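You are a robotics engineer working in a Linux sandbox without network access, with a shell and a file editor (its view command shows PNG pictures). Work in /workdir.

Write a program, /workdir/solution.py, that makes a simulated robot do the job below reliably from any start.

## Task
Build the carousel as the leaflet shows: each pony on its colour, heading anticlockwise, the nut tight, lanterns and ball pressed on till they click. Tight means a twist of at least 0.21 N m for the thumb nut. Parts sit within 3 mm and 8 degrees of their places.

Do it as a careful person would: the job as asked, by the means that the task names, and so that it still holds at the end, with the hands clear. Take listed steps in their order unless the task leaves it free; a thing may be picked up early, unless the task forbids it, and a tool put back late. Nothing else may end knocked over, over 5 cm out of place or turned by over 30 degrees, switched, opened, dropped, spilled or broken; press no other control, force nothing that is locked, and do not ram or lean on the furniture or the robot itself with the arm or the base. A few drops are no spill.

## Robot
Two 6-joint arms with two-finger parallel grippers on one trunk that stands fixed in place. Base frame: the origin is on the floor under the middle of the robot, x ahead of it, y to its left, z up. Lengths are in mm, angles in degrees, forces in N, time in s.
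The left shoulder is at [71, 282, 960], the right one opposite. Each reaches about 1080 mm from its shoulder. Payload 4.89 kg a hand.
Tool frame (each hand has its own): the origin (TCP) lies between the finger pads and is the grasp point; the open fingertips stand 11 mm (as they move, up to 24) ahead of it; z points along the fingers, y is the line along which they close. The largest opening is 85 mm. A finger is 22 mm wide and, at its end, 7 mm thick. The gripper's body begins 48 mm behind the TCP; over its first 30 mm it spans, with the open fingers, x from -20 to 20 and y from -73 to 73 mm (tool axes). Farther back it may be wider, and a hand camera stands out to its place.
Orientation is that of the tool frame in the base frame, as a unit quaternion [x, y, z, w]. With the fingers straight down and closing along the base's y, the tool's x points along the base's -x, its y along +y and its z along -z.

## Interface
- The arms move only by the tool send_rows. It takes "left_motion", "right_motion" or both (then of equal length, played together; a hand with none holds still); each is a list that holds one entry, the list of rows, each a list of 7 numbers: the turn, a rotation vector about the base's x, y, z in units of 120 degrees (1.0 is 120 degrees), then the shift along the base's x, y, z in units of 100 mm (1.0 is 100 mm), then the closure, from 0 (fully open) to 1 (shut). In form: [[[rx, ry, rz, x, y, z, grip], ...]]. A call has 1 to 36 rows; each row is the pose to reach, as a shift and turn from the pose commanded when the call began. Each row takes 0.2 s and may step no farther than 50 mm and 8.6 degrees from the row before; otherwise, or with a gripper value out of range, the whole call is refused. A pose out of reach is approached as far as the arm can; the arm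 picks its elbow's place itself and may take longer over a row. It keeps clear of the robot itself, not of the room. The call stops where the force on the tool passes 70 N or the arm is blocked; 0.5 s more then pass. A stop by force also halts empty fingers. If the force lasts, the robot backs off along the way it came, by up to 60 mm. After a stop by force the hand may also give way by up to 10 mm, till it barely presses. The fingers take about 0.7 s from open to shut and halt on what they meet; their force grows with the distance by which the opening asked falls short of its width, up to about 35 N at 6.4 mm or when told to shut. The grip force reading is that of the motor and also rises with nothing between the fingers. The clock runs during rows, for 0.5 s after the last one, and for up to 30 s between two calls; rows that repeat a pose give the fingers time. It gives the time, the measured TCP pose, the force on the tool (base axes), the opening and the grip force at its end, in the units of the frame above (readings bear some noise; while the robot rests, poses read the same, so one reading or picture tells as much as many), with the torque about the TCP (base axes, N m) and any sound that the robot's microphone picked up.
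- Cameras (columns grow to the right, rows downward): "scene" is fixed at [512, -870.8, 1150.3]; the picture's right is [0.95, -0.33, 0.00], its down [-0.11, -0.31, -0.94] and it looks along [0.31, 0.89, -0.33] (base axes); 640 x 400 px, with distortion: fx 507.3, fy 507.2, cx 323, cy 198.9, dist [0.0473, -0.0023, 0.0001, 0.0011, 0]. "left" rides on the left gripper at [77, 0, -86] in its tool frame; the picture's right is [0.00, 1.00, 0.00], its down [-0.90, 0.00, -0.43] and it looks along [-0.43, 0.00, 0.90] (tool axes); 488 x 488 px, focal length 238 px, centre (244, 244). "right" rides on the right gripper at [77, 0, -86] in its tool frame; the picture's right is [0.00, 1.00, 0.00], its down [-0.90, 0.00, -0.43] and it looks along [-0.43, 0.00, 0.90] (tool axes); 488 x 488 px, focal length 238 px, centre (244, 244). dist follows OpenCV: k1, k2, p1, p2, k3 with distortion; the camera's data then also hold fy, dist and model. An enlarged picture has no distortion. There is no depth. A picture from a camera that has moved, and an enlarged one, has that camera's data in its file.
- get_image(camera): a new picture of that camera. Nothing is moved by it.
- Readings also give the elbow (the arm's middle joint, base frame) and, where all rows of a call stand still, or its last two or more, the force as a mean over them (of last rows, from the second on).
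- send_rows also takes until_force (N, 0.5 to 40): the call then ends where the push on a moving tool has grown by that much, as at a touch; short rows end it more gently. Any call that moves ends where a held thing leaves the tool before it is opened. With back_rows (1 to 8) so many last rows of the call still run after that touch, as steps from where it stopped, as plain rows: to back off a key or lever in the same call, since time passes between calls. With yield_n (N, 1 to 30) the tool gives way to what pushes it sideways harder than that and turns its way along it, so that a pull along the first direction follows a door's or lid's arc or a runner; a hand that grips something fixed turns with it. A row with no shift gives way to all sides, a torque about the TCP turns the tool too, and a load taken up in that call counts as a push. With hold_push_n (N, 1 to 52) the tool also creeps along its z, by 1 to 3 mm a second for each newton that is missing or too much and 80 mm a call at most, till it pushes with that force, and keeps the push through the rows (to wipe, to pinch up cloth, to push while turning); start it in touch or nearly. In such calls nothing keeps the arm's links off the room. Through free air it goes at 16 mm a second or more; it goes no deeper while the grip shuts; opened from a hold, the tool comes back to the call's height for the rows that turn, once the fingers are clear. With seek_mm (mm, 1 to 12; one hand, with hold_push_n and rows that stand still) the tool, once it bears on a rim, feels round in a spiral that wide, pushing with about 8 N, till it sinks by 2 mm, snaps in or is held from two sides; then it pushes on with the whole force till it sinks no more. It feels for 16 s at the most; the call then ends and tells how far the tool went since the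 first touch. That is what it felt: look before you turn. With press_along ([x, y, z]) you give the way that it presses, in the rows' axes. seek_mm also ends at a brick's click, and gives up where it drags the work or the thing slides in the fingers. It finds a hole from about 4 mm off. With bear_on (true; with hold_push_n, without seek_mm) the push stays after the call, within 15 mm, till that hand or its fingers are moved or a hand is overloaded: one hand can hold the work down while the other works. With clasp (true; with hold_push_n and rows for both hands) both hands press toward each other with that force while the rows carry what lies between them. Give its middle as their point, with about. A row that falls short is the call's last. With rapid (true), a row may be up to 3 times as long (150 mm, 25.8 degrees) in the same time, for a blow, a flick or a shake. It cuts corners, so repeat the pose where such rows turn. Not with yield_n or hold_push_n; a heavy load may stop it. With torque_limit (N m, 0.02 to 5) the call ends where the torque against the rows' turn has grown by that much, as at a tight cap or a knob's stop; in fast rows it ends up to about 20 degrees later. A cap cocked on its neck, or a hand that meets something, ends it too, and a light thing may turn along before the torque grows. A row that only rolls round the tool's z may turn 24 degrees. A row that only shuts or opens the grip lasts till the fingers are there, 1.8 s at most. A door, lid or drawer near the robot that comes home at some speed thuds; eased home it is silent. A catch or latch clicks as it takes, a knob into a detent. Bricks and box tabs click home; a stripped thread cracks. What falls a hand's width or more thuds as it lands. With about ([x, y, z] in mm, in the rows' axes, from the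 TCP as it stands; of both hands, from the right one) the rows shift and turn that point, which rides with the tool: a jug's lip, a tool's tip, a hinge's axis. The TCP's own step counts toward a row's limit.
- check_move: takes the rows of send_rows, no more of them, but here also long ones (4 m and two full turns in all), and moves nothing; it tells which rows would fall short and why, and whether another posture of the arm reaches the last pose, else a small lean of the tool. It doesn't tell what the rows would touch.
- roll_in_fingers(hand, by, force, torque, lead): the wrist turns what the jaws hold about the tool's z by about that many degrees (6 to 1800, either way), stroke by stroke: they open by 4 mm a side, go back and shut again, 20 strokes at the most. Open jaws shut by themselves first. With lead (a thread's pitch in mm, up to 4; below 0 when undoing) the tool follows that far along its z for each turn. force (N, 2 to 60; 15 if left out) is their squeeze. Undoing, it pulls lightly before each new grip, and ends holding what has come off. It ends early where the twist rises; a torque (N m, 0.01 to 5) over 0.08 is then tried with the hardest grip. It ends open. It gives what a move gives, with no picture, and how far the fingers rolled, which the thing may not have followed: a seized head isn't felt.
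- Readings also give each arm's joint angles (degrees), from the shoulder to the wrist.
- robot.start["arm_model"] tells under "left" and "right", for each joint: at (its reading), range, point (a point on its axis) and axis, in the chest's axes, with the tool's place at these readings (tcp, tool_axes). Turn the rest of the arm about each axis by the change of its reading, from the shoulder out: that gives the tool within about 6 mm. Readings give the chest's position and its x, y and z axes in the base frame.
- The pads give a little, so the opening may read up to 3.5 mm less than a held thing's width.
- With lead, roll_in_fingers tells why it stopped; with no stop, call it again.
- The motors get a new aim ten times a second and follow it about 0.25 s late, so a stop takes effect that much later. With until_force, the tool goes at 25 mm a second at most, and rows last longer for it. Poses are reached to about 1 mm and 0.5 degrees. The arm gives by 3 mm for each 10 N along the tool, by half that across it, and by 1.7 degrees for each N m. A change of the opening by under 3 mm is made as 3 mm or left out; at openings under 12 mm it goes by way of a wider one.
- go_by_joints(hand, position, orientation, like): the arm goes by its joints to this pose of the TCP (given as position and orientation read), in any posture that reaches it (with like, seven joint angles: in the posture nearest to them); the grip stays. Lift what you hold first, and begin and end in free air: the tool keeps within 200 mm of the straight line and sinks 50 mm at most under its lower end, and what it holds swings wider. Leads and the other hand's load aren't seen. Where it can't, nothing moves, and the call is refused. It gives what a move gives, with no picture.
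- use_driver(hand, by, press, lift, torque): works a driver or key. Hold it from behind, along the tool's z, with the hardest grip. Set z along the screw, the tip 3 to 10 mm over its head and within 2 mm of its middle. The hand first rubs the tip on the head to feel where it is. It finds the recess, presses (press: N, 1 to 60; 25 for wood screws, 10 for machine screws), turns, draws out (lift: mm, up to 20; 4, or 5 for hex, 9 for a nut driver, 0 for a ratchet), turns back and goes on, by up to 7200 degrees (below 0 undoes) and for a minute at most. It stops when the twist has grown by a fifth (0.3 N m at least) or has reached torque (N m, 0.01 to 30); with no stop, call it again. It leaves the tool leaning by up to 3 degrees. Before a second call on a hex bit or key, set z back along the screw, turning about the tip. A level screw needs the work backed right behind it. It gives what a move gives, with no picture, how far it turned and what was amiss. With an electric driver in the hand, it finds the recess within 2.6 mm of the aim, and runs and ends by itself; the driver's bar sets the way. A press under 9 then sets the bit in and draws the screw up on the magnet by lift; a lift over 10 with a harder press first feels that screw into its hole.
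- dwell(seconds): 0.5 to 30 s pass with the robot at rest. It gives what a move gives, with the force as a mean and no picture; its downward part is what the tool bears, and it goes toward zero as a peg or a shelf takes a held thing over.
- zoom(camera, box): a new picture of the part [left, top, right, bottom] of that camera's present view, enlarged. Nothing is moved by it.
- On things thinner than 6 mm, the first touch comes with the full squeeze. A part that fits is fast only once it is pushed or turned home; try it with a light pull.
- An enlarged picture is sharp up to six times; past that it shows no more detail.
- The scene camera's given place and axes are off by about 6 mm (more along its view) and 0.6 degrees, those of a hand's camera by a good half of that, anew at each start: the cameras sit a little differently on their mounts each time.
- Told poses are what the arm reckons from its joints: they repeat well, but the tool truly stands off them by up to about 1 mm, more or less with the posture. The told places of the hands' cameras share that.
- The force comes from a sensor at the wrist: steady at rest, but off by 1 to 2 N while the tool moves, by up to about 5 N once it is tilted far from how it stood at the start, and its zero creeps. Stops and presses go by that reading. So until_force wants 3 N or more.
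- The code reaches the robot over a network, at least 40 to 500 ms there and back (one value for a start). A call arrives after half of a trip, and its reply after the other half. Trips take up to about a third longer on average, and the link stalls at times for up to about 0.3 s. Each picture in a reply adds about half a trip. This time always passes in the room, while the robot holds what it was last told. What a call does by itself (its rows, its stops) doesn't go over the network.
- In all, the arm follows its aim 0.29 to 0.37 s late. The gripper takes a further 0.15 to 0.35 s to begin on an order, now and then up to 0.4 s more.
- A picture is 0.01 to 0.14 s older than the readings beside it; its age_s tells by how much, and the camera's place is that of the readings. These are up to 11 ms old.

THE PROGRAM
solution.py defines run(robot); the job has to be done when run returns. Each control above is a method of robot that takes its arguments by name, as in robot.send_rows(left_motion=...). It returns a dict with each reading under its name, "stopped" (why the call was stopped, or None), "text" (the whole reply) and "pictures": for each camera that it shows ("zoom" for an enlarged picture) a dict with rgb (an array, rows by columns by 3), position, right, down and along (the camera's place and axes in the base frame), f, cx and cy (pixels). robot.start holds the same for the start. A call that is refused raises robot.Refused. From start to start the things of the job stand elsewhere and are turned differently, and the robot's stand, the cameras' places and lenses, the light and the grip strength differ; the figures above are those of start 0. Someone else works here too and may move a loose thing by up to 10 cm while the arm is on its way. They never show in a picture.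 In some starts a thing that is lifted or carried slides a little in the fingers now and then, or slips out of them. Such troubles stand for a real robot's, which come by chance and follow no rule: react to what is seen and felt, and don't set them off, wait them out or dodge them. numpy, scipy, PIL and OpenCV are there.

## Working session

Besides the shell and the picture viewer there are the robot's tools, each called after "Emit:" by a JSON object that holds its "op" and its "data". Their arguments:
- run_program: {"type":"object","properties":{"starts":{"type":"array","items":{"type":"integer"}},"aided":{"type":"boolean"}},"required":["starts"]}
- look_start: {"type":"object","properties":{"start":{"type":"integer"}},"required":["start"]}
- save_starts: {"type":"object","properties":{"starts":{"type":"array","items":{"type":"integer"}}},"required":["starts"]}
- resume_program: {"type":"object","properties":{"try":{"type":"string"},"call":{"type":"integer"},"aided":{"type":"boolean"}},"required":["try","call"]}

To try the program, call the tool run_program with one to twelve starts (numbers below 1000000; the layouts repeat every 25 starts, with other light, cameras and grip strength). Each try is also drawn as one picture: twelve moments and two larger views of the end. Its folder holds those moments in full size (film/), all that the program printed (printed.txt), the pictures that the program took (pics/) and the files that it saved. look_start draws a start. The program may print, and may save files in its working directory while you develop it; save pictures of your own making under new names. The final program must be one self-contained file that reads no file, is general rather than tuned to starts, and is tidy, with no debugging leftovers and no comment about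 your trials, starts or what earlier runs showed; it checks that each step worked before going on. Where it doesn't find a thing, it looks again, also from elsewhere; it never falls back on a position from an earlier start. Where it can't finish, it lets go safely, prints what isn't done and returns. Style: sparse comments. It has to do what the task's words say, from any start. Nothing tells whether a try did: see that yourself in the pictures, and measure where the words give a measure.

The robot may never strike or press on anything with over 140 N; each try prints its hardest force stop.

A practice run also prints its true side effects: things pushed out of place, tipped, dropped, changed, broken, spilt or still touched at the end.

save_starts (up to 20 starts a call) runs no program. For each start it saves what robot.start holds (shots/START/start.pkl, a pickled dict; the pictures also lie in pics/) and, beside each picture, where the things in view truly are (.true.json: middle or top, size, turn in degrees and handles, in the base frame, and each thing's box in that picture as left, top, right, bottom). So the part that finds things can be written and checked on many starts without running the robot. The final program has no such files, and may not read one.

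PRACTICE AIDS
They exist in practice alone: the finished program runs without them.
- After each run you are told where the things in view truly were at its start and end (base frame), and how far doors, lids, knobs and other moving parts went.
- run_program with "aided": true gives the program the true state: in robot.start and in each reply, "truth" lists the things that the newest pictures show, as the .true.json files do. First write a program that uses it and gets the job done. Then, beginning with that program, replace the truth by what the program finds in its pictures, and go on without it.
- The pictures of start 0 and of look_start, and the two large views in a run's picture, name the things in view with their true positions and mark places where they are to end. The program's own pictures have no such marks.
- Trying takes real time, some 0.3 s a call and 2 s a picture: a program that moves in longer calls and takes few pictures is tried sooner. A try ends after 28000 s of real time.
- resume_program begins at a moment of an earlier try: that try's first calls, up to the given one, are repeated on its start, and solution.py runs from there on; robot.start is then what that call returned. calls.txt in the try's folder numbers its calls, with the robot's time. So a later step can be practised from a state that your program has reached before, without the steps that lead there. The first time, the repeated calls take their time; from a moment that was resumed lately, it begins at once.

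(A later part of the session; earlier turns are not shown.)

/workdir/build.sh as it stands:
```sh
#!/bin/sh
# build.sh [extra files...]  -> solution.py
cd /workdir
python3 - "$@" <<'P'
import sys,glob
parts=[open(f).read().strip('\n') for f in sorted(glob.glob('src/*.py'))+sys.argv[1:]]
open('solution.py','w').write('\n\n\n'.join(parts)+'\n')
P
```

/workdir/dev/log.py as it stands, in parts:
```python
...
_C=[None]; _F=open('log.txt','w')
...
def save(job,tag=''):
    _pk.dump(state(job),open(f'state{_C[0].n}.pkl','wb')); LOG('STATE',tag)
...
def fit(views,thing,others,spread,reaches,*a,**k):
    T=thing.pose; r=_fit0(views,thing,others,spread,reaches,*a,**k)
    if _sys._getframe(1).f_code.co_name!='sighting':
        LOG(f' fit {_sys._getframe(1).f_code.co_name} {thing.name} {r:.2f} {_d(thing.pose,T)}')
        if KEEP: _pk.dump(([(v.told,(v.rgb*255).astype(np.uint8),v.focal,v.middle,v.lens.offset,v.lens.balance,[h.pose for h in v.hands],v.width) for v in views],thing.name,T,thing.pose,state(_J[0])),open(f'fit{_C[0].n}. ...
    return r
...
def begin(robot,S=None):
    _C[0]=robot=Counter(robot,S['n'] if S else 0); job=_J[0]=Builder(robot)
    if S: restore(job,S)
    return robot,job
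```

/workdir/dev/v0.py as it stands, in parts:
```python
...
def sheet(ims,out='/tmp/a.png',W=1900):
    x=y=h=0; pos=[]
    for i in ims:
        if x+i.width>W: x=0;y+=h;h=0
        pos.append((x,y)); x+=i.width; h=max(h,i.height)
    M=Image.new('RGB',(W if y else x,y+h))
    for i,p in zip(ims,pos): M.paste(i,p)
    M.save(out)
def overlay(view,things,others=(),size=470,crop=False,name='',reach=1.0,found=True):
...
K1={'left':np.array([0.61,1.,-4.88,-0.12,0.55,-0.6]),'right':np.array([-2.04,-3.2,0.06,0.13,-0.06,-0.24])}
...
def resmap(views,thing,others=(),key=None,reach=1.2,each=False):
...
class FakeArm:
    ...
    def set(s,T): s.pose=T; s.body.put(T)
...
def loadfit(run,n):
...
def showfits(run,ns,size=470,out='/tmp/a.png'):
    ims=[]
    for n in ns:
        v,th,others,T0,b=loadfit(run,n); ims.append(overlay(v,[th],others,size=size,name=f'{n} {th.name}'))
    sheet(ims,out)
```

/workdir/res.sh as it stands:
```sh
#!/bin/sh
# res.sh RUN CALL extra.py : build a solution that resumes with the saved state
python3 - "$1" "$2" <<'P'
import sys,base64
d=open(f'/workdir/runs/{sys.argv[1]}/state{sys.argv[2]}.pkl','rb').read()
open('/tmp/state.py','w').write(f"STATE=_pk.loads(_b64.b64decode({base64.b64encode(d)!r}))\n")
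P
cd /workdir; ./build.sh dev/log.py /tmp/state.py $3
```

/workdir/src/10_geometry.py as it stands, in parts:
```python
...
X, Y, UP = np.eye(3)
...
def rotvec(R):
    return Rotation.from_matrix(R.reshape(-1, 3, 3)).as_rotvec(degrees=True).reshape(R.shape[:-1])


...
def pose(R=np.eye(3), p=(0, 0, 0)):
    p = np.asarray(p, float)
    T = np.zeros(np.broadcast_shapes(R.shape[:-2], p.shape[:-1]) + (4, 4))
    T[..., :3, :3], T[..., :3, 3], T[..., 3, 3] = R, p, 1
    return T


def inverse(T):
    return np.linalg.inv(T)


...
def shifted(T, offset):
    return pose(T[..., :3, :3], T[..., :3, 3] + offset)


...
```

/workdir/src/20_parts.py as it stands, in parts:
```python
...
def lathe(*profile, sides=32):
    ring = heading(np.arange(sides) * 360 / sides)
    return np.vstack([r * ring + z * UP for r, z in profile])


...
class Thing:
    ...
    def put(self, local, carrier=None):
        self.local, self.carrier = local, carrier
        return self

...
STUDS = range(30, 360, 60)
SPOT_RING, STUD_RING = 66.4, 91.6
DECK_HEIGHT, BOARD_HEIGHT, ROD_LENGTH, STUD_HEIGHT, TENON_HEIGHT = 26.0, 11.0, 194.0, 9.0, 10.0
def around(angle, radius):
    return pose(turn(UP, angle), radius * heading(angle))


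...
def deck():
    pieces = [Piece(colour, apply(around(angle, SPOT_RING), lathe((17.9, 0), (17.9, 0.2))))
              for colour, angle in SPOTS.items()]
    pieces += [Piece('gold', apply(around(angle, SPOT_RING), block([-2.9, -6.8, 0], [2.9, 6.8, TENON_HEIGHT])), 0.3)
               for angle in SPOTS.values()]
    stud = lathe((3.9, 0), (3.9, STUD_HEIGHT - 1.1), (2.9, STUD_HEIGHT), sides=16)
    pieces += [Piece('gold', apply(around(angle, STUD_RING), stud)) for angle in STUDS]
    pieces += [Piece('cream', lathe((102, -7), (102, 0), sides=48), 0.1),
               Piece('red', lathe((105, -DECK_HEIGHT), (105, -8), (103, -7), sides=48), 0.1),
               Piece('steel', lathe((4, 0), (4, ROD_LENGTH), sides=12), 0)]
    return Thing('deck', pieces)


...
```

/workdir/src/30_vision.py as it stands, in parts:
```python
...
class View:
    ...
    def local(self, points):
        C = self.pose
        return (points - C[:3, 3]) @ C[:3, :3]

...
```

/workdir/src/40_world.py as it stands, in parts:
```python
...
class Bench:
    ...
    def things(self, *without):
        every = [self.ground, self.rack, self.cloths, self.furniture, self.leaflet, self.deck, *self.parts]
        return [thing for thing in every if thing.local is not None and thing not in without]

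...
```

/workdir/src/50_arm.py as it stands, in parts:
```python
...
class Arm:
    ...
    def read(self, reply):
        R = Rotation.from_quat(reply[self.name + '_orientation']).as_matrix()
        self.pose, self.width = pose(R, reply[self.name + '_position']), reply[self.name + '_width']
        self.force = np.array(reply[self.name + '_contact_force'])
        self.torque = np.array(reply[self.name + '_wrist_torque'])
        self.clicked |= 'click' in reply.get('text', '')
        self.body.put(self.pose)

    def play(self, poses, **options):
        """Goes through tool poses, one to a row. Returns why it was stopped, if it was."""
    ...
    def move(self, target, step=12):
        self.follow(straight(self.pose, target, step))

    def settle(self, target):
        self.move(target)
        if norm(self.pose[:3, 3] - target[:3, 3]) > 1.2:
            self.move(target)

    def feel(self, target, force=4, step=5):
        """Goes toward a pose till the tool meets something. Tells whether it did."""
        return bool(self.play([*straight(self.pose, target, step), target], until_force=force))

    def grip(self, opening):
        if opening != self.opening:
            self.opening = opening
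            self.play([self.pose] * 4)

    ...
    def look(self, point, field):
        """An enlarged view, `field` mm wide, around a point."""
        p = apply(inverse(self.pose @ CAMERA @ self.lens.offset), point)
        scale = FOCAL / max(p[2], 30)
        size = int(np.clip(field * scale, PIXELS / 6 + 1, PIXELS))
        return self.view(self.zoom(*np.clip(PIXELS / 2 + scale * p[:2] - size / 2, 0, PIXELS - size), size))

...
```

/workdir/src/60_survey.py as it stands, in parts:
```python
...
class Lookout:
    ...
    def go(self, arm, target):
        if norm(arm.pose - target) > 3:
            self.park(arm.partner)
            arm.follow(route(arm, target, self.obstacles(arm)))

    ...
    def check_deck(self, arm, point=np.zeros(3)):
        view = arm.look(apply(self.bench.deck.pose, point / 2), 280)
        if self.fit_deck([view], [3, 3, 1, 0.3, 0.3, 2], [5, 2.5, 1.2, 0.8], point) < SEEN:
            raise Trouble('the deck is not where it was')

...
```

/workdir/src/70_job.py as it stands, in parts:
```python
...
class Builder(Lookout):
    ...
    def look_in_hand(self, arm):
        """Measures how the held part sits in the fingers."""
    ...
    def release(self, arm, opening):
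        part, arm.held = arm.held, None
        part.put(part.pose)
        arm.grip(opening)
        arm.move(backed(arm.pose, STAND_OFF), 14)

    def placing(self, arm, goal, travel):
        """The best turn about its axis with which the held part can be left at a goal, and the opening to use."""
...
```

```bash
cd /workdir; sed -n '/fit_fixtures leaflet/,$p' runs/014_start1/log.txt | cut -c1-190 | sed 's/stopped in row \([0-9]*\) ([a-z ]*): the force.*/STOP\1/' | grep -v "play 4  at"
```

```text
[56 67]  fit fit_fixtures leaflet 0.34 [ 4.5 10.1  0. ] [-0.   0.   0.9]
[58 86]   r play 11  at [ 669.9 -180.6  799.7] err [ 1.  -0.4  0. ] f [ 0.2 -0.1  0. ] w 0.0 
[59 88]   r play 6 {'until_force': 4} at [ 668.4 -180.4  779. ] err [-0.5 -0.2 -0.7] f [-0.3 -0.1 -0.1] w 0.0 
[60 91]   r play 13 {'until_force': 4} at [ 668.4 -180.4  774.7] err [0.  0.  6.7] f [-0.3  0.2  0.6] w 0.0 STOP9
[63 98]   r play 15  at [ 449.8 -439.5 1069.5] err [-0.2  0.5 -0.5] f [ 0.1  0.5 -0.3] w 0.0 
[64 102]   l play 15  at [668.7 139.3 799.7] err [-0.1 -0.5  0. ] f [-0.2  0.3 -0.1] w 0.0 
[65 104]   l play 6 {'until_force': 4} at [668.5 140.2 779.3] err [-0.3  0.4 -0.4] f [-0.3  0.2 -0.2] w 0.0 
[66 106]   l play 13 {'until_force': 4} at [668.5 140.3 775.8] err [0.  0.1 7.5] f [0.1 0.1 0.7] w 0.0 STOP8
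[67 108] STATE survey
[67 108] [] [809.7  40.3 777.4]
[69 115]   l play 16  at [ 449.9  440.2 1070.3] err [-0.1  0.2  0.3] f [-0.7 -0.1  0.4] w 0.0 
[70 120]   r play 20  at [921.9 -29.6 852.8] err [-0.5  0.2 -0.4] f [-0.8  0.   0.2] w 50.4 
[71 120]  sighting teal drum 0.86 (array([952.4,  -6.6, 761.3]), array([0.4, 0. , 0.9]))
[71 120]  fit look_again teal drum 0.90 [-1.2 -1.4 -0.6] [-1.   0.6 -2.1]
[73 124]   r play 5  at [943.8 -16.2 803.3] err [0.7 0.1 0.2] f [-0.8  0.9  0.2] w 50.4 
[74 125]   r play 6 {'until_force': 5} at [951.5  -9.4 781.7] err [-0.5  0.5 -0.1] f [-0.7  0.2  0.5] w 50.4 
[76 129]   r play 5  at [951.8  -9.8 795.7] err [ 0.3 -0.4 -0.3] f [-0.6  0.5 -0.6] w 36.0 
[77 129]  fit look_in_hand teal drum 0.71 [ 0.8  0.7 -0.8] [-0.   0.7 -0.1]
[77 129] PICK teal drum right merit 3.27 open 50 ok True lean -50 tcp [-10.4  -0.2  32.5]
[79 136]   r play 23  at [ 800.5   34.5 1020.3] err [-0.3 -0.4  0.4] f [-0.6  0.4  0. ] w 36.0 
[80 136]  fit look_in_hand teal drum 0.60 [0.1 0.1 0.2] [-0.1 -0.1 -0. ]
[81 136]  fit fit_deck carousel 0.85 [-1.  -1.1 -1.4] [-0.   0.1 -0. ]
[83 140]   r play 9 {'until_force': 5} at [799.8  33.8 996.1] err [-0.4 -0.1 -0.7] f [-0.6  0.9  0.2] w 36.0 
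[85 149]   r play 38 {'until_force': 10} at [800.2  33.9 815.2] err [0.4 0.1 0.4] f [-0.8  1.   0.1] w 36.0 
[86 151]   r play 11 {'until_force': 4} at [800.2  34.  810.1] err [0.  0.1 4.3] f [-0.4  0.9  0.6] w 36.0 STOP10
[88 156]   r play 8  at [748.1   3.1 861.3] err [ 0.7 -0.1 -0.5] f [-0.4  0.8 -0.4] w 49.7 
[88 156] STATE teal drum
[90 166]   r play 18  at [ 449.6 -439.4 1070.1] err [-0.4  0.6  0.1] f [ 0.   0.1 -0.5] w 49.7 
[91 171]   l play 18  at [548.6 -61.4 834.5] err [-0.2 -0.3 -0.3] f [-1.   1.6 -0.4] w 50.0 
[92 171]  sighting white drum 0.91 (array([599.7, -93.6, 755.9]), array([-0., -0.,  1.]))
[92 171]  fit look_again white drum 0.91 [-0.6  1.6 -0.3] [-0.5  0.8  0. ]
[94 174]   l play 5  at [580.1 -79.8 792.9] err [ 0.   0.2 -0.3] f [-1.4  1.2 -0.1] w 50.0 
[95 176]   l play 6 {'until_force': 5} at [593.  -89.4 775.8] err [-0.2 -0.2  0.4] f [-0.9  0.4  0.1] w 50.0 
[97 180]   l play 5  at [592.9 -89.7 789.6] err [ 0.1 -0.3 -0.1] f [-1.   0.6 -0.6] w 36.0 
[98 180]  fit look_in_hand white drum 0.78 [ 0.2  0.1 -0. ] [-0.1  0.   0. ]
[98 180] PICK white drum left merit 3.33 open 50 ok True lean -42 tcp [-6.8  3.7 33.6]
[99 184]   l play 19  at [ 801.7   41.8 1021.1] err [0.1 0.6 0. ] f [-1.4  0.4 -0.2] w 36.0 
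[100 184]  fit look_in_hand white drum 0.55 [ 0.1  0.1 -0. ] [0.1 0.1 0.1]
[101 184]  fit fit_deck carousel 0.84 [-0.3  2.8 -0.1] [ 0.1  0.4 -0.6]
[103 188]   l play 9 {'until_force': 5} at [ 802.6   43.9 1006.9] err [0.2 0.1 8.9] f [-1.1  0.9  0.6] w 36.0 STOP6
[104 189]   l play 3  at [ 803.2   43.2 1010.9] err [ 0.6 -0.7  0. ] f [-1.4  0.4 -0.9] w 36.0 
[105 190]   l play 3  at [ 803.8   43.8 1008.8] err [-0.4 -0.  -0.2] f [-1.2  0.4 -0.4] w 36.0 
[106 192]   l play 9 {'until_force': 5} at [ 803.9   43.7 1006.8] err [-0.3 -0.1  8.8] f [-0.3  0.2  0.7] w 36.0 STOP5
[107 193]   l play 3  at [ 803.8   43.7 1010.7] err [-0.1  0.  -0.1] f [-1.1  0.9 -0.4] w 36.0 
[108 195]   l play 3  at [ 803.1   46.  1008.7] err [-0.2  0.6 -0.3] f [-1.3  0.8 -0.3] w 36.0 
[109 196]   l play 9 {'until_force': 5} at [ 803.3   45.7 1006.8] err [0.  0.3 8.8] f [-1.2  0.5  0.7] w 36.0 STOP5
[110 198]   l play 3  at [ 803.1   45.7 1010.9] err [-0.2  0.   0.1] f [-1.5  0.4 -0.7] w 36.0 
[111 199]   l play 3  at [ 801.8   45.8 1008.6] err [ 0.3  0.4 -0.4] f [-1.3  0.6 -0.2] w 36.0 
[112 201]   l play 9 {'until_force': 5} at [ 801.7   46.  1006.8] err [0.2 0.6 8.8] f [-1.1  0.7  0.3] w 36.0 STOP6
[113 202]   l play 3  at [ 802.1   45.2 1010.5] err [ 0.4 -0.8 -0.3] f [-1.4  0.7 -0.7] w 36.0 
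[114 203]   l play 3  at [ 800.7   43.7 1009.6] err [ 0.1 -0.1  0.6] f [-1.1  1.1 -0.8] w 36.0 
[115 206]   l play 9 {'until_force': 5} at [800.7  43.6 997.8] err [ 0.1 -0.2 -0.2] f [-1.2  0.4 -0.1] w 36.0 
[117 213]   l play 32 {'until_force': 10} at [800.8  44.  843.6] err [ 0.1  0.4 -0.5] f [-1.4  0.1 -0.6] w 36.0 
[118 215]   l play 10 {'until_force': 4} at [800.7  43.9 841. ] err [-0.1 -0.1  5.9] f [-0.7  0.4  0.9] w 36.0 STOP7
[120 220]   l play 8  at [748.5  58.1 899.9] err [-0.8 -0.3 -0.6] f [-1.   0.3  0. ] w 49.7 
[120 220] STATE white drum
[121 228]   l play 7  at [605.3  54.3 846.9] err [0.4 0.4 0.6] f [-0.3  0.9  0. ] w 49.7 
[122 228]  sighting purple drum 0.86 (array([659. ,  26.3, 766.6]), array([-0., -0.,  1.]))
[122 228]  fit look_again purple drum 0.86 [ 0.1  1.7 -0.6] [ 0.  -0.3  3.1]
[124 231]   l play 5  at [637.2  37.8 803.8] err [-0.4  0.1 -0.1] f [-1.   0.6  0.1] w 49.7 
[125 233]   l play 6 {'until_force': 5} at [651.9  30.3 785.5] err [ 0.1  0.2 -0.6] f [-1.   0.3  0.1] w 49.7 
[127 236]   l play 5  at [651.8  30.4 799.6] err [-0.1  0.1  0. ] f [-0.7  0.4 -0.6] w 35.6 
[128 236]  fit look_in_hand purple drum 0.69 [ 0.7 -0.2  0.1] [0.2 0.1 0. ]
[128 236] PICK purple drum left merit 3.33 open 50 ok True lean -42 tcp [-7.3  4.1 32.7]
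[129 241]   l play 16  at [ 802.5   44.2 1020.4] err [0.4 0.2 0.3] f [-1.2  0.6  0. ] w 35.6 
[130 241]  fit look_in_hand purple drum 0.78 [ 0.2 -0.  -0.2] [-0.1  0.1 -0.1]
[131 241]  fit fit_deck carousel 0.79 [-1.2  0.4 -0.1] [-0.1  0.1 -0.1]
[133 245]   l play 9 {'until_force': 5} at [801.   44.  997.4] err [-0.2 -0.8  0.1] f [-2.7 -2.3  0.6] w 35.6 
[134 247]   l play 27 {'until_force': 10} at [800.6  44.2 979.7] err [ -0.4   0.2 108.4] f [-3.1 -2.2  1.3] w 35.3 STOP7
[135 248]   l play 119 {'until_force': 4} at [800.8  44.  979.8] err [  0.2  -0.2 117.5] f [-1.  -0.4  1.1] w 35.3 STOP4
[137 252]   l play 8  at [ 749.6   58.7 1039.1] err [-0.4  0.  -0.1] f [-0.9 -0.3 -0.3] w 50.0 
[137 252] STATE purple drum
[138 262]   l play 10  at [607.7 -40.2 847.9] err [0.4 0.1 0.3] f [-0.3  0.4 -0.1] w 50.0 
[139 262]  sighting orange drum 0.91 (array([659.6, -70.9, 766.2]), array([-0., -0.,  1.]))
[139 262]  fit look_again orange drum 0.91 [ 2.   2.  -1.4] [ 0.4 -1.2  2.3]
[141 265]   l play 5  at [639.7 -58.2 803.5] err [ 0.5  0.2 -0.1] f [-1.3  0.8  0.2] w 50.0 
[142 267]   l play 6 {'until_force': 5} at [652.2 -66.8 786. ] err [-0.7 -0.   0.2] f [-0.8  1.5  0.6] w 50.0 
[144 271]   l play 5  at [652.5 -67.2 799.4] err [ 0.1  0.  -0.7] f [-0.8  0.2 -0.6] w 36.0 
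[145 271]  fit look_in_hand orange drum 0.68 [-0.2  0.5  0.5] [-0.  0. -0.]
[145 271] PICK orange drum left merit 3.33 open 50 ok True lean -42 tcp [-6.4  3.3 33.1]
[146 275]   l play 15  at [ 802.8   44.1 1020.7] err [ 0.4 -0.2  0.2] f [-0.8  0.  -0.1] w 36.0 
[147 275]  fit look_in_hand orange drum 0.74 [-0.1  0.3 -0.1] [ 0.1  0.1 -0.3]
[148 275]  fit fit_deck carousel 0.66 [-0.5 -0.4 -0.3] [0.2 0.1 0.2]
[150 278]   l play 9 {'until_force': 5} at [ 801.8   43.3 1008. ] err [-0.6  0.2 10.4] f [-0.9  0.   0.9] w 36.0 STOP5
[151 279]   l play 3  at [ 801.8   43.6 1012.1] err [0.  0.3 0.1] f [-0.9  0.3  0. ] w 36.0 
[152 280]   l play 3  at [ 804.8   43.3 1008.1] err [ 0.6  0.2 -0.5] f [-1.2  0.6  0.1] w 36.0 
[153 282]   l play 9 {'until_force': 5} at [ 804.5   43.1 1008.1] err [ 0.3 -0.  10.5] f [-1.3  0.2  0.7] w 36.0 STOP5
[154 283]   l play 3  at [ 804.2   43.3 1012.1] err [-0.3  0.2  0. ] f [-1.2  0.5 -0.1] w 36.0 
[155 285]   l play 3  at [ 804.3   44.6 1008.3] err [ 1.  -0.1 -0.3] f [-1.1  0.5 -0.1] w 36.0 
[156 286]   l play 9 {'until_force': 5} at [ 803.9   44.5 1008. ] err [ 0.6 -0.2 10.4] f [-1.2  0.1  0.6] w 36.0 STOP5
[157 287]   l play 3  at [ 804.1   44.5 1012.1] err [0.2 0.  0.1] f [-0.5  0.4  0.3] w 36.0 
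[158 289]   l play 3  at [ 801.2   45.  1008.4] err [-0.3  0.3 -0.2] f [-0.5  0.4  0. ] w 36.0 
[159 290]    !! heard: thud
[159 290]   l play 9 {'until_force': 5} at [ 801.    44.  1005.4] err [-0.5 -0.7  7.8] f [-0.5  0.1  0.5] w 36.0 STOP7
[160 292]   l play 3  at [ 800.7   44.  1009.2] err [-0.3  0.  -0.2] f [-0.8  0.4 -0.8] w 36.0 
[161 293]   l play 3  at [ 800.9   44.  1008.1] err [ 0.3  0.9 -0.5] f [-0.6  0.6  0. ] w 36.0 
[162 296]   l play 9 {'until_force': 5} at [801.1  42.7 997.7] err [ 0.5 -0.4  0.1] f [-1.1  0.8 -0.1] w 36.0 
[163 297]   l play 21 {'until_force': 10} at [800.7  42.7 979.9] err [-0.4  0.  80.3] f [-0.9  0.7  1. ] w 36.0 STOP7
[164 299]   l play 91 {'until_force': 4} at [800.6  42.8 979.9] err [-0.1  0.1 89.4] f [-0.5  0.6  0.8] w 36.0 STOP4
[166 303]   l play 8  at [ 748.5   56.8 1039.3] err [-0.1 -0.   0.2] f [-0.8  0.2 -0.3] w 49.7 
[166 303] STATE orange drum
[168 311]   l play 15  at [697.3 230.  851.5] err [-0.4 -0.4 -0. ] f [ 0.3 -0.4  0.2] w 29.5 
[169 311]  sighting lantern 0.77 (array([654.4, 238. , 759.6]), array([ 1. , -0.2,  0. ]))
[169 311]  fit look_again lantern 0.76 [ 2.5 -0.  -1.2] [ 0.9 -0.8 -0.7]
[171 315]   l play 5  at [674.6 234.2 801.3] err [ 0.6 -0.2  0.1] f [ 0.3 -0.4 -0.9] w 29.5 
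[172 317]   l play 6 {'until_force': 5} at [663.  236.3 779.9] err [-0.2 -0.1  0. ] f [ 0.3 -0.8 -0.5] w 29.5 
[174 320]   l play 5  at [663.  236.2 793.5] err [ 0.  -0.1 -0.3] f [ 0.9 -0.7 -0.8] w 15.1 
[175 320]  fit look_in_hand lantern 0.48 [ 0.3  0.5 -1.7] [-0.4 -1.8 -0.3]
[175 320]  fit look_in_hand lantern 0.50 [2.1 0.1 4.3] [-0.4 -2.4 -0.3]
[175 320]  fit look_in_hand lantern 0.45 [ 1.   0.4 -7.2] [ -3.3 -17.7  -0.2]
[175 320]  fit look_in_hand lantern 0.50 [-1.9  0.9  2.6] [ 2.7 14.5 -0.2]
[175 320] PICK lantern left merit 2.59 open 30 ok True lean -60 tcp [-19.8  -0.5  26.2]
[175 320] STATE held
```

```bash
cd /workdir; export OMP_NUM_THREADS=1; python - <<'E'
import json
j=json.load(open('shots/1/pics/000_left.true.json')); print(j.keys()); 
for t in j['things'][:3]: print(t)
E
cat > /tmp/t.py <<'E'
exec(open('/workdir/dev/v0.py').read())
C=pickle.load(open('/workdir/dev/cal.pkl','rb'))
o=np.array([v[0][:3,3] for v in C.values()]); z=np.array([v[2][2,3] for v in C.values()])
print(o.mean(0),o.std(0),z.mean(),z.std())
S=pickle.load(open('/workdir/runs/014_start1/state67.pkl','rb'))
for l in S['lens']: print(l[0][:3,3],rotvec(l[0][:3,:3]))
print(K1)
for n in (81,101,131,148):
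    v,th,others,T0,b=loadfit('014_start1',n); T=th.pose
    s=fit([v],th,others,[5,5,5,2,2,2],[2,1,.8,.8]); print(n,s,th.pose[:3,3],th.pose[:3,2]*57.3, v.local(th.pose[:3,3]))
    print(resmap([v],th,others,lambda l:(int(np.hypot(*l[:2])//22),)))
E
python /tmp/t.py
```

```text
dict_keys(['time_s', 'things'])
{'name': 'carousel deck', 'centre': [810.0, 40.0, 861.0], 'size': [210.0, 210.0, 220.0], 'yaw': -90.0, 'tilt': 0, 'foot_top_z': [751.0, 971.0], 'box': [121, 266, 215, 404]}
{'name': 'pink pony', 'centre': [830.0, 330.0, 803.0], 'size': [56.0, 15.0, 104.0], 'yaw': -90.0, 'tilt': 0, 'foot_top_z': [751.0, 855.0], 'box': [286, 309, 311, 349]}
{'name': 'blue pony', 'centre': [895.0, 425.0, 803.0], 'size': [56.0, 15.0, 104.0], 'yaw': -90.0, 'tilt': 0, 'foot_top_z': [751.0, 855.0], 'box': [325, 331, 335, 361]}
[-0.33  0.97 -3.01] [1.72 1.79 4.93] 776.9996564491527 0.0009441164075461964
[ 2.65  1.03 -4.93] [-0.1   0.12 -0.02]
[-2.02 -3.12 -0.56] [ 0.14 -0.14 -0.05]
{'left': array([ 0.61,  1.  , -4.88, -0.12,  0.55, -0.6 ]), 'right': array([-2.04, -3.2 ,  0.06,  0.13, -0.06, -0.24])}
81 0.8489601845769874 [808.8   39.25 775.97] [ 0.11  0.03 57.3 ] [   2.67 -198.07  183.78]
('cream', 4):94 -0.09 ('gold', 3):14 -0.67 ('gold', 4):27 -0.12 ('green', 2):22 -0.21 ('green', 3):24 -0.08 ('orange', 2):22 -0.12 ('orange', 3):24 -0.07 ('purple', 3):9 -0.07 ('yellow', 3):9 -0.16
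101 0.8398582825672012 [808.81  42.24 777.35] [ 0.42 -0.11 57.3 ] [   0.81 -191.74  215.19]
('blue', 2):13 -0.37 ('blue', 3):14 -0.17 ('cream', 4):128 +0.02 ('gold', 2):14 -0.94 ('gold', 3):24 +0.26 ('gold', 4):40 -0.24 ('green', 2):14 -0.38 ('green', 3):18 -0.13 ('orange', 2):22 -0.07 ('orange', 3):27 -0.01 ('teal', 0):77 -0.22 ('yellow', 2):22 -0.44 ('yellow', 3):24 -0.22
131 0.7945497456217259 [808.94  42.29 777.36] [ 0.15  0.12 57.3 ] [  -2.64 -191.16  214.5 ]
('blue', 2):13 -0.32 ('blue', 3):14 -0.03 ('cream', 4):126 -0.05 ('gold', 2):17 -0.66 ('gold', 3):22 +0.32 ('gold', 4):40 -0.30 ('green', 3):18 -0.18 ('orange', 2):22 -0.08 ('orange', 3):27 -0.02 ('teal', 0):26 -0.59 ('white', 0):68 +0.29 ('yellow', 2):21 -0.43 ('yellow', 3):25 -0.34
148 0.6619520991817033 [808.93  42.29 777.14] [ 0.17 -0.18 57.3 ] [  -4.13 -191.4   214.97]
('blue', 2):14 -0.24 ('blue', 3):15 -0.11 ('cream', 4):129 -0.05 ('gold', 2):14 -1.21 ('gold', 3):18 +0.20 ('gold', 4):41 -0.23 ('green', 3):14 -0.18 ('orange', 2):22 -0.11 ('orange', 3):27 -0.00 ('teal', 0):27 -0.61 ('white', 0):34 +0.45 ('yellow', 2):21 -0.41 ('yellow', 3):25 -0.22
```

```bash
cd /workdir; export OMP_NUM_THREADS=1; python - <<'E'
import json,glob
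seen={}
for f in glob.glob('shots/*/pics/000_*.true.json'):
    for t in json.load(open(f))['things']:
        seen.setdefault(t['name'].split()[-1],set()).add(tuple(sorted(t['size'])))
for k,v in seen.items(): print(k,list(v)[:6])
E
cat > /tmp/t.py <<'E'
exec(open('/workdir/dev/v0.py').read())
ims=[]
for n in (169,175):
    v,th,others,T0,b=loadfit('014_start1',n); ims.append(overlay(v,[th],others,size=600,name=str(n)))
im=Image.open('/workdir/runs/014_start1/film.png'); print(im.size)
v,th,others,T0,b=loadfit('014_start1',147); ims.append(overlay(v,[th],others,size=600))
sheet(ims)
E
rm -f /tmp/a.png; python /tmp/t.py
```

```text
deck [(210.0, 210.0, 220.0)]
pony [(15.0, 56.0, 104.0)]
drum [(28.0, 34.0, 36.0)]
canopy [(46.0, 202.0, 202.0)]
collar [(10.0, 25.0, 26.0)]
lantern [(16.0, 16.0, 34.0)]
(1280, 1000)
```

View /tmp/a.png

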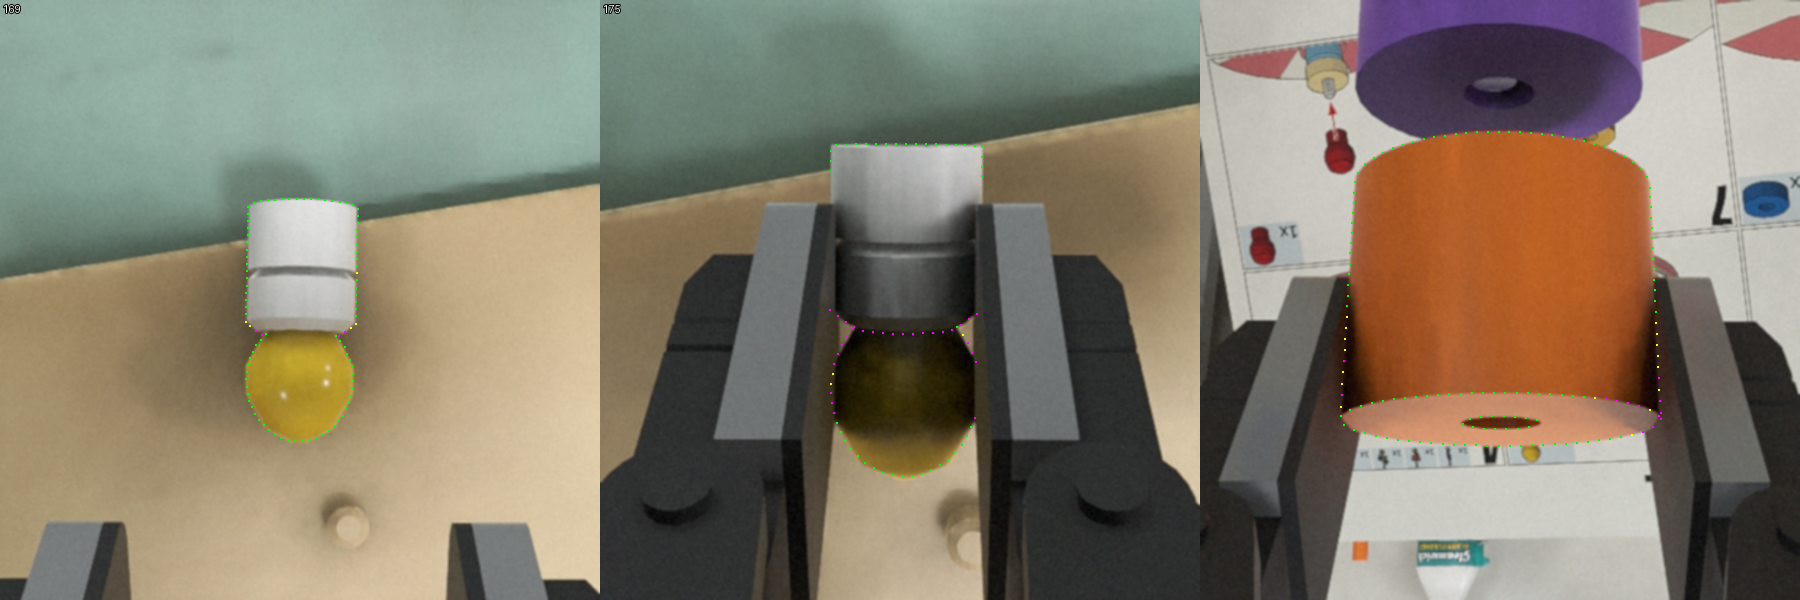

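```bash
cd /workdir; python - <<'E'
p='/workdir/src/20_parts.py'; s=open(p).read()
s=s.replace("SPOT_RING, STUD_RING = 66.4, 91.6","SPOT_RING, STUD_RING = 66.0, 91.0")
s=s.replace("lathe((17.9, 0), (17.9, 0.2))","lathe((17.7, 0), (17.7, 0.2))").replace("lathe((102, -7), (102, 0), sides=48)","lathe((101.4, -7), (101.4, 0), sides=48)")
open(p,'w').write(s)
E
cat > dev/e2.py <<'E'
def run(robot):
    robot,job=begin(robot,STATE); b=job.bench; arm=job.arms[0]; arm.opening=0
    def seek(n,mm):
        r=robot.send_rows(left_motion=[[[0,0,0,0,0,0,1]]*2],hold_push_n=n,seek_mm=mm,press_along=[0,0,-1]); arm.read(r)
        print(r['t'],arm.pose[:3,3],arm.force,r['stopped'],[l for l in r['text'].split('\n') if not l.startswith(('left','right','chest','t:'))])
    print(arm.pose[:3,3])
    seek(8,3)
    seek(8,3)
    arm.move(shifted(arm.pose,(1012-arm.pose[2,3])*UP)); print(arm.pose[:3,3],arm.force)
    for d in ([3,0,0],[0,-3,0],[-2.5,2.5,0]):
        arm.move(pose(arm.pose[:3,:3],np.array([800.7,43,1012])+d)); arm.feel(shifted(arm.pose,-9*UP),4,1.5); print('touch',arm.pose[:3,3],arm.force)
        seek(8,5)
        arm.move(shifted(arm.pose,(1012-arm.pose[2,3])*UP)); print(arm.pose[:3,3],arm.force)
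E
./res.sh 014_start1 120 dev/e2.py
```

```text
(no output)
```

Emit:
{"op": "resume_program", "data": {"try": "014_start1", "call": 134}}

```text
start 1: the program ran to its end; ended at 320 s after 15 calls; force stops 0; side effects: car drum purple is still touched; picture: runs/015_start1/film.png
truly, at the start (base frame, mm): carousel deck middle [810.0, 40.0, 861.0], turned -90.0 degrees; pink pony middle [830.0, 330.0, 803.0], turned -90.0 degrees; blue pony middle [895.0, 425.0, 803.0], turned -90.0 degrees; yellow pony middle [830.0, 235.0, 803.0], turned -90.0 degrees; green pony middle [895.0, 235.0, 803.0], turned -90.0 degrees; orange pony middle [830.0, 425.0, 803.0], turned -90.0 degrees; purple pony middle [895.0, 330.0, 803.0], turned -90.0 degrees; teal column drum middle [954.0, -6.0, 760.0], turned -180.0 degrees; white column drum middle [601.0, -95.0, 754.0], turned 18.0 degrees; purple column drum middle [660.0, 25.0, 765.0], turned -73.0 degrees; orange column drum middle [660.0, -72.0, 765.0], turned 93.0 degrees; striped canopy middle [853.0, -261.0, 774.0], turned 88.0 degrees; canopy collar middle [666.0, -329.0, 756.0], turned -83.0 degrees; toy lantern middle [770.0, 394.0, 759.0], turned -59.0 degrees; toy lantern middle [750.0, 209.0, 759.0], turned -74.0 degrees; toy lantern middle [701.0, 368.0, 759.0], turned 41.0 degrees
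truly, at the end (base frame, mm): carousel deck middle [810.0, 40.0, 861.0], turned -90.0 degrees; pink pony middle [830.0, 330.0, 803.0], turned -90.0 degrees; blue pony middle [895.0, 425.0, 803.0], turned -90.0 degrees; yellow pony middle [830.0, 235.0, 803.0], turned -90.0 degrees; green pony middle [895.0, 235.0, 803.0], turned -90.0 degrees; orange pony middle [830.0, 425.0, 803.0], turned -90.0 degrees; purple pony middle [895.0, 330.0, 803.0], turned -90.0 degrees; teal column drum middle [810.0, 40.0, 791.0], turned -169.0 degrees; white column drum middle [810.0, 41.0, 819.0], turned 39.0 degrees; purple column drum middle [810.0, 41.0, 991.0], turned -52.0 degrees; orange column drum middle [660.0, -72.0, 765.0], turned 93.0 degrees; striped canopy middle [853.0, -261.0, 774.0], turned 88.0 degrees; canopy collar middle [666.0, -329.0, 756.0], turned -83.0 degrees; toy lantern middle [770.0, 394.0, 759.0], turned -57.0 degrees; toy lantern middle [750.0, 209.0, 759.0], turned -74.0 degrees; toy lantern middle [701.0, 368.0, 759.0], turned 43.0 degrees
[800.5  44.2 979.7]
257.8 [800.1  42.8 899.7] [-0.7  0.9  0. ] None ['the left tool went since the first touch: [-0.6, -1.4, -80.2]']
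264.2 [799.3  43.9 867.4] [-1.1  0.   1.2] stopped in row 2 (left hand): it sank and bears again, or is held from two sides; the commanded pose is now the measured one ['the left tool went since the first touch: [-1.1, 0.7, -0.1]', 'stopped in row 2 (left hand): it sank and bears again, or is held from two sides; the commanded pose is now the measured one']
[ 799.4   43.8 1011.7] [-1.1  0.7 -0.3]
touch [ 803.1   42.7 1005.2] [-1.   0.5  0.4]
282.8 [800.   43.5 925.2] [-1.1  0.5  0.2] None ['the left tool went since the first touch: [-2.7, 1.0, -80.3]']
[ 800.1   43.6 1011.5] [-1.8  0.2 -0.4]
touch [ 800.9   40.4 1005.3] [-0.5  0.3  3.2]
300.5 [800.4  43.4 922.9] [-0.8  0.6  0.3] None ['the left tool went since the first touch: [-0.3, 3.0, -82.3]']
[ 800.2   43.7 1012.3] [-0.7  0.5 -0.2]
touch [ 798.7   45.  1005.6] [-0.6  0.3  1.1]
317.0 [800.2  44.  926. ] [-0.7  0.8 -0.1] None ['the left tool went since the first touch: [1.7, -1.2, -79.8]']
[ 799.8   44.4 1011.6] [-1.   0.5 -0.6]
```

```bash
cd /workdir; python - <<'E'
p='/workdir/src/50_arm.py'; s=open(p).read()
s=s.replace('''    def grip(self, opening):''','''    def press(self, force, seek=None):
        """Pushes straight down with a force; with `seek`, feels that far round for a hole first."""
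        self.play([self.pose] * 2, hold_push_n=force, press_along=[0, 0, -1], **({'seek_mm': seek} if seek else {}))

    def grip(self, opening):''')
open(p,'w').write(s)
E
cat > dev/e2.py <<'E'
def run(robot):
    robot,job=begin(robot,STATE); b=job.bench; arm=job.arms[0]; part=arm.held
    for a in job.arms: a.lens.offset=a.lens.offset@pose(p=[0,0,2.4])
    b.drums[3].put(pose(p=168*UP),b.deck)
    job.look_in_hand(arm)
    goal,opening=job.placing(arm,b.deck.pose@around(150,STUD_RING),9); place=inverse(b.deck.pose)@goal
    above=lambda h: shifted(b.deck.pose@place,h*UP)@inverse(part.local)
    job.go(arm,above(25)); job.look_in_hand(arm); job.check_deck(arm,place[:3,3]); save(job,'hover')
    def say(t): print(t,_C[0].n,(part.pose-b.deck.pose@place)[:3,3],arm.force,arm.torque*10,arm.width,arm.clicked)
    arm.settle(above(13)); say('above'); arm.feel(above(-2),4,1.5); say('touch')
    for n in (6,10,15,20,25,30,35,40):
        arm.press(n); say(n)
        if arm.clicked: break
    job.look_in_hand(arm); say('looked'); print(part.pose[:3,2])
    job.release(arm,opening)
    v=arm.look(part.middle,90); print(fit([v],part,b.things(part),[3,3,3,4,4,1],[3,1.5,1,.7])); say('end'); print(part.pose[:3,2])
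E
./res.sh 014_start1 175 dev/e2.py
```

```text
(no output)
```

Emit:
{"op": "resume_program", "data": {"try": "014_start1", "call": 175}}

```text
start 1: the program ran to its end; ended at 342 s after 18 calls; force stops 0; side effects: none; picture: runs/016_start1/film.png
truly, at the start (base frame, mm): carousel deck middle [810.0, 40.0, 861.0], turned -90.0 degrees; pink pony middle [830.0, 330.0, 803.0], turned -90.0 degrees; blue pony middle [895.0, 425.0, 803.0], turned -90.0 degrees; yellow pony middle [830.0, 235.0, 803.0], turned -90.0 degrees; green pony middle [895.0, 235.0, 803.0], turned -90.0 degrees; orange pony middle [830.0, 425.0, 803.0], turned -90.0 degrees; purple pony middle [895.0, 330.0, 803.0], turned -90.0 degrees; teal column drum middle [954.0, -6.0, 760.0], turned -180.0 degrees; white column drum middle [601.0, -95.0, 754.0], turned 18.0 degrees; purple column drum middle [660.0, 25.0, 765.0], turned -73.0 degrees; orange column drum middle [660.0, -72.0, 765.0], turned 93.0 degrees; striped canopy middle [853.0, -261.0, 774.0], turned 88.0 degrees; canopy collar middle [666.0, -329.0, 756.0], turned -83.0 degrees; toy lantern middle [770.0, 394.0, 759.0], turned -59.0 degrees; toy lantern middle [750.0, 209.0, 759.0], turned -74.0 degrees; toy lantern middle [701.0, 368.0, 759.0], turned 41.0 degrees
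truly, at the end (base frame, mm): carousel deck middle [810.0, 40.0, 861.0], turned -90.0 degrees; pink pony middle [830.0, 330.0, 803.0], turned -90.0 degrees; blue pony middle [895.0, 425.0, 803.0], turned -90.0 degrees; yellow pony middle [830.0, 235.0, 803.0], turned -90.0 degrees; green pony middle [895.0, 235.0, 803.0], turned -90.0 degrees; orange pony middle [830.0, 425.0, 803.0], turned -90.0 degrees; purple pony middle [895.0, 330.0, 803.0], turned -90.0 degrees; teal column drum middle [811.0, 40.0, 791.0], turned -171.0 degrees; white column drum middle [811.0, 40.0, 819.0], turned 37.0 degrees; purple column drum middle [810.0, 40.0, 847.0], turned -59.0 degrees; orange column drum middle [810.0, 39.0, 959.0], turned 109.0 degrees; striped canopy middle [853.0, -261.0, 774.0], turned 88.0 degrees; toy lantern middle [770.0, 394.0, 759.0], turned -57.0 degrees; toy lantern middle [750.0, 209.0, 759.0], turned -74.0 degrees; toy lantern middle [701.0, 368.0, 759.0], turned 43.0 degrees; toy lantern middle [871.0, 511.0, 748.0], turned -119.0 degrees
above 180 [ 0.6  0.4 13.4] [-1.8  0.4  0.2] [-0.4 -1.1  0. ] 15.1 False
touch 181 [-0.3  0.2  9.6] [-1.1  0.1  0.3] [-0.4 -1.1  0.2] 15.1 False
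6 182 [-0.2  0.1  9.6] [-2.1  0.6  8.1] [-0.3 -2.7  0.6] 15.1 False
10 183 [-0.3  0.2  9.6] [-1.6  1.1  9.8] [-0.4 -3.1  0.1] 15.1 False
15 184 [-0.1  0.1  9.6] [-3.9  0.1 13. ] [-0.7 -3.9 -0.2] 15.1 False
20 185 [0.2 0.2 9.7] [-4.8  3.3 19. ] [ 0.6 -5.4  1.3] 15.1 False
25 186 [0.2 0.2 9.6] [-6.7  3.1 25.3] [ 0.1 -6.8  0.8] 15.1 False
30 187 [0.2 0.1 9.5] [-4.3  1.  29.2] [ 0.2 -7.5  0.5] 15.1 False
35 188 [-0.3  0.   9. ] [-6.3  3.8 33.1] [ 0.7 -8.3  0.8] 15.1 False
40 189 [-0.4 -0.2  7.4] [-7.3  3.9 36.4] [ 0.9 -8.4  1.2] 15.1 False
looked 190 [ 0.4 -0.3  9.5] [-7.3  3.9 36.4] [ 0.9 -8.4  1.2] 15.1 False
[-0.1 -0.   1. ]
0.08142504357885018
end 193 [ 0.4  0.8 10.9] [-1.   0.4 -0.5] [-0.3 -1.4  0.1] 30.4 False
[-0.1 -0.   1. ]
```

```bash
cd /workdir; export OMP_NUM_THREADS=1; cut -c1-200 runs/016_start1/log.txt | head -50; cat > /tmp/t.py <<'E'
exec(open('/workdir/dev/v0.py').read())
import os
ns=sorted(int(f[3:-4]) for f in os.listdir('/workdir/runs/016_start1') if f.startswith('fit')); print(ns)
showfits('016_start1',ns[1:],size=470)
E
rm -f /tmp/a.png; python /tmp/t.py
```

```text
[176 320]  fit look_in_hand lantern 0.52 [-0.3  0.  -1.2] [0.3 1.4 0.2]
[177 326]   l play 20  at [708.5  87.4 828.2] err [-0.8 -0.  -0.3] f [-1.5  0.2 -0.3] w 15.1 
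[178 326]  fit look_in_hand lantern 0.35 [1.5 0.2 1. ] [ 0.3 -2.2  0.1]
[178 326]  fit look_in_hand lantern 0.16 [-1.6  0.2 -2.3] [ 0.2  1.6 -0.1]
[178 326]  fit look_in_hand lantern 0.20 [4.7 0.3 0.6] [ 0.4 -4.4 -0. ]
[178 326]  fit look_in_hand lantern 0.34 [-1.8  0.1 -2.2] [ 0.2 12.6 -0.1]
[178 326]  fit look_in_hand lantern 0.17 [ 0.6 -0.3 -2. ] [-0.5 -8.5  0.4]
[178 326]  fit look_in_hand lantern 0.17 [-0.2  1.2 -2.1] [-0.1  2.7  0. ]
[179 326]  fit fit_deck carousel 0.67 [ 1.3 -1.  -0.3] [0.3 0.2 0.2]
[179 326] STATE hover
[180 327]   l play 3  at [710.7  86.6 816.9] err [0.7 0.5 0.5] f [-1.8  0.4  0.2] w 15.1 
[181 329]   l play 12 {'until_force': 4} at [709.7  86.4 813. ] err [-0.3  0.3 11.6] f [-1.1  0.1  0.3] w 15.1 stopped in row 6 (left hand): the force on the tool changed by as much as was asked; the 
[182 330]   l play 2 {'hold_push_n': 6, 'press_along': [0, 0, -1]} at [709.5  86.4 812.7] err [-0.2  0.  -0.3] f [-2.1  0.6  8.1] w 15.1 
[183 331]   l play 2 {'hold_push_n': 10, 'press_along': [0, 0, -1]} at [709.4  86.4 812.7] err [-0.1  0.   0. ] f [-1.6  1.1  9.8] w 15.1 
[184 332]   l play 2 {'hold_push_n': 15, 'press_along': [0, 0, -1]} at [709.4  86.5 812.6] err [ 0.   0.1 -0.1] f [-3.9  0.1 13. ] w 15.1 
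[185 334]   l play 2 {'hold_push_n': 20, 'press_along': [0, 0, -1]} at [709.5  86.3 812.5] err [ 0.1 -0.2 -0.1] f [-4.8  3.3 19. ] w 15.1 
[186 335]   l play 2 {'hold_push_n': 25, 'press_along': [0, 0, -1]} at [709.4  86.3 812.3] err [-0.1  0.  -0.2] f [-6.7  3.1 25.3] w 15.1 
[187 336]   l play 2 {'hold_push_n': 30, 'press_along': [0, 0, -1]} at [709.2  86.3 812. ] err [-0.2  0.  -0.3] f [-4.3  1.  29.2] w 15.1 
[188 337]   l play 2 {'hold_push_n': 35, 'press_along': [0, 0, -1]} at [708.7  86.2 811.5] err [-0.5 -0.1 -0.5] f [-6.3  3.8 33.1] w 15.1 
[189 338]   l play 2 {'hold_push_n': 40, 'press_along': [0, 0, -1]} at [708.4  86.  809.8] err [-0.3 -0.2 -1.7] f [-7.3  3.9 36.4] w 15.1 
[190 338]  fit look_in_hand lantern 0.41 [ 0.9 -0.1  2.1] [ 0.4 -2.2  0.1]
[190 338]  fit look_in_hand lantern 0.15 [ 1.   0.9 -1.1] [0.  0.1 0. ]
[190 338]  fit look_in_hand lantern 0.24 [4.4 0.  2.4] [-0.5  2.6  0.1]
[190 338]  fit look_in_hand lantern 0.41 [ 1.5  0.  -0.6] [0.3 6.6 0. ]
[190 338]  fit look_in_hand lantern 0.14 [-1.1 -0.6 -1.2] [-0.8  4.5  0.6]
[190 338]  fit look_in_hand lantern 0.21 [ 6.4  0.4 -0.2] [ 0.1 -5.2  0.2]
[191 340]   l play 4  at [709.9  85.6 797.7] err [  1.5  -0.4 -12.1] f [-5.1  0.3 12.9] w 30.8 
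[192 342]   l play 8  at [641.6  87.3 832.6] err [ 0.6  0.7 -5.8] f [-1.   0.4 -0.5] w 30.4 
[193 342]  fit run lantern 0.08 [-0.   1.1  1.4] [0.6 0.8 0. ]
[176, 178, 179, 190, 193]
```

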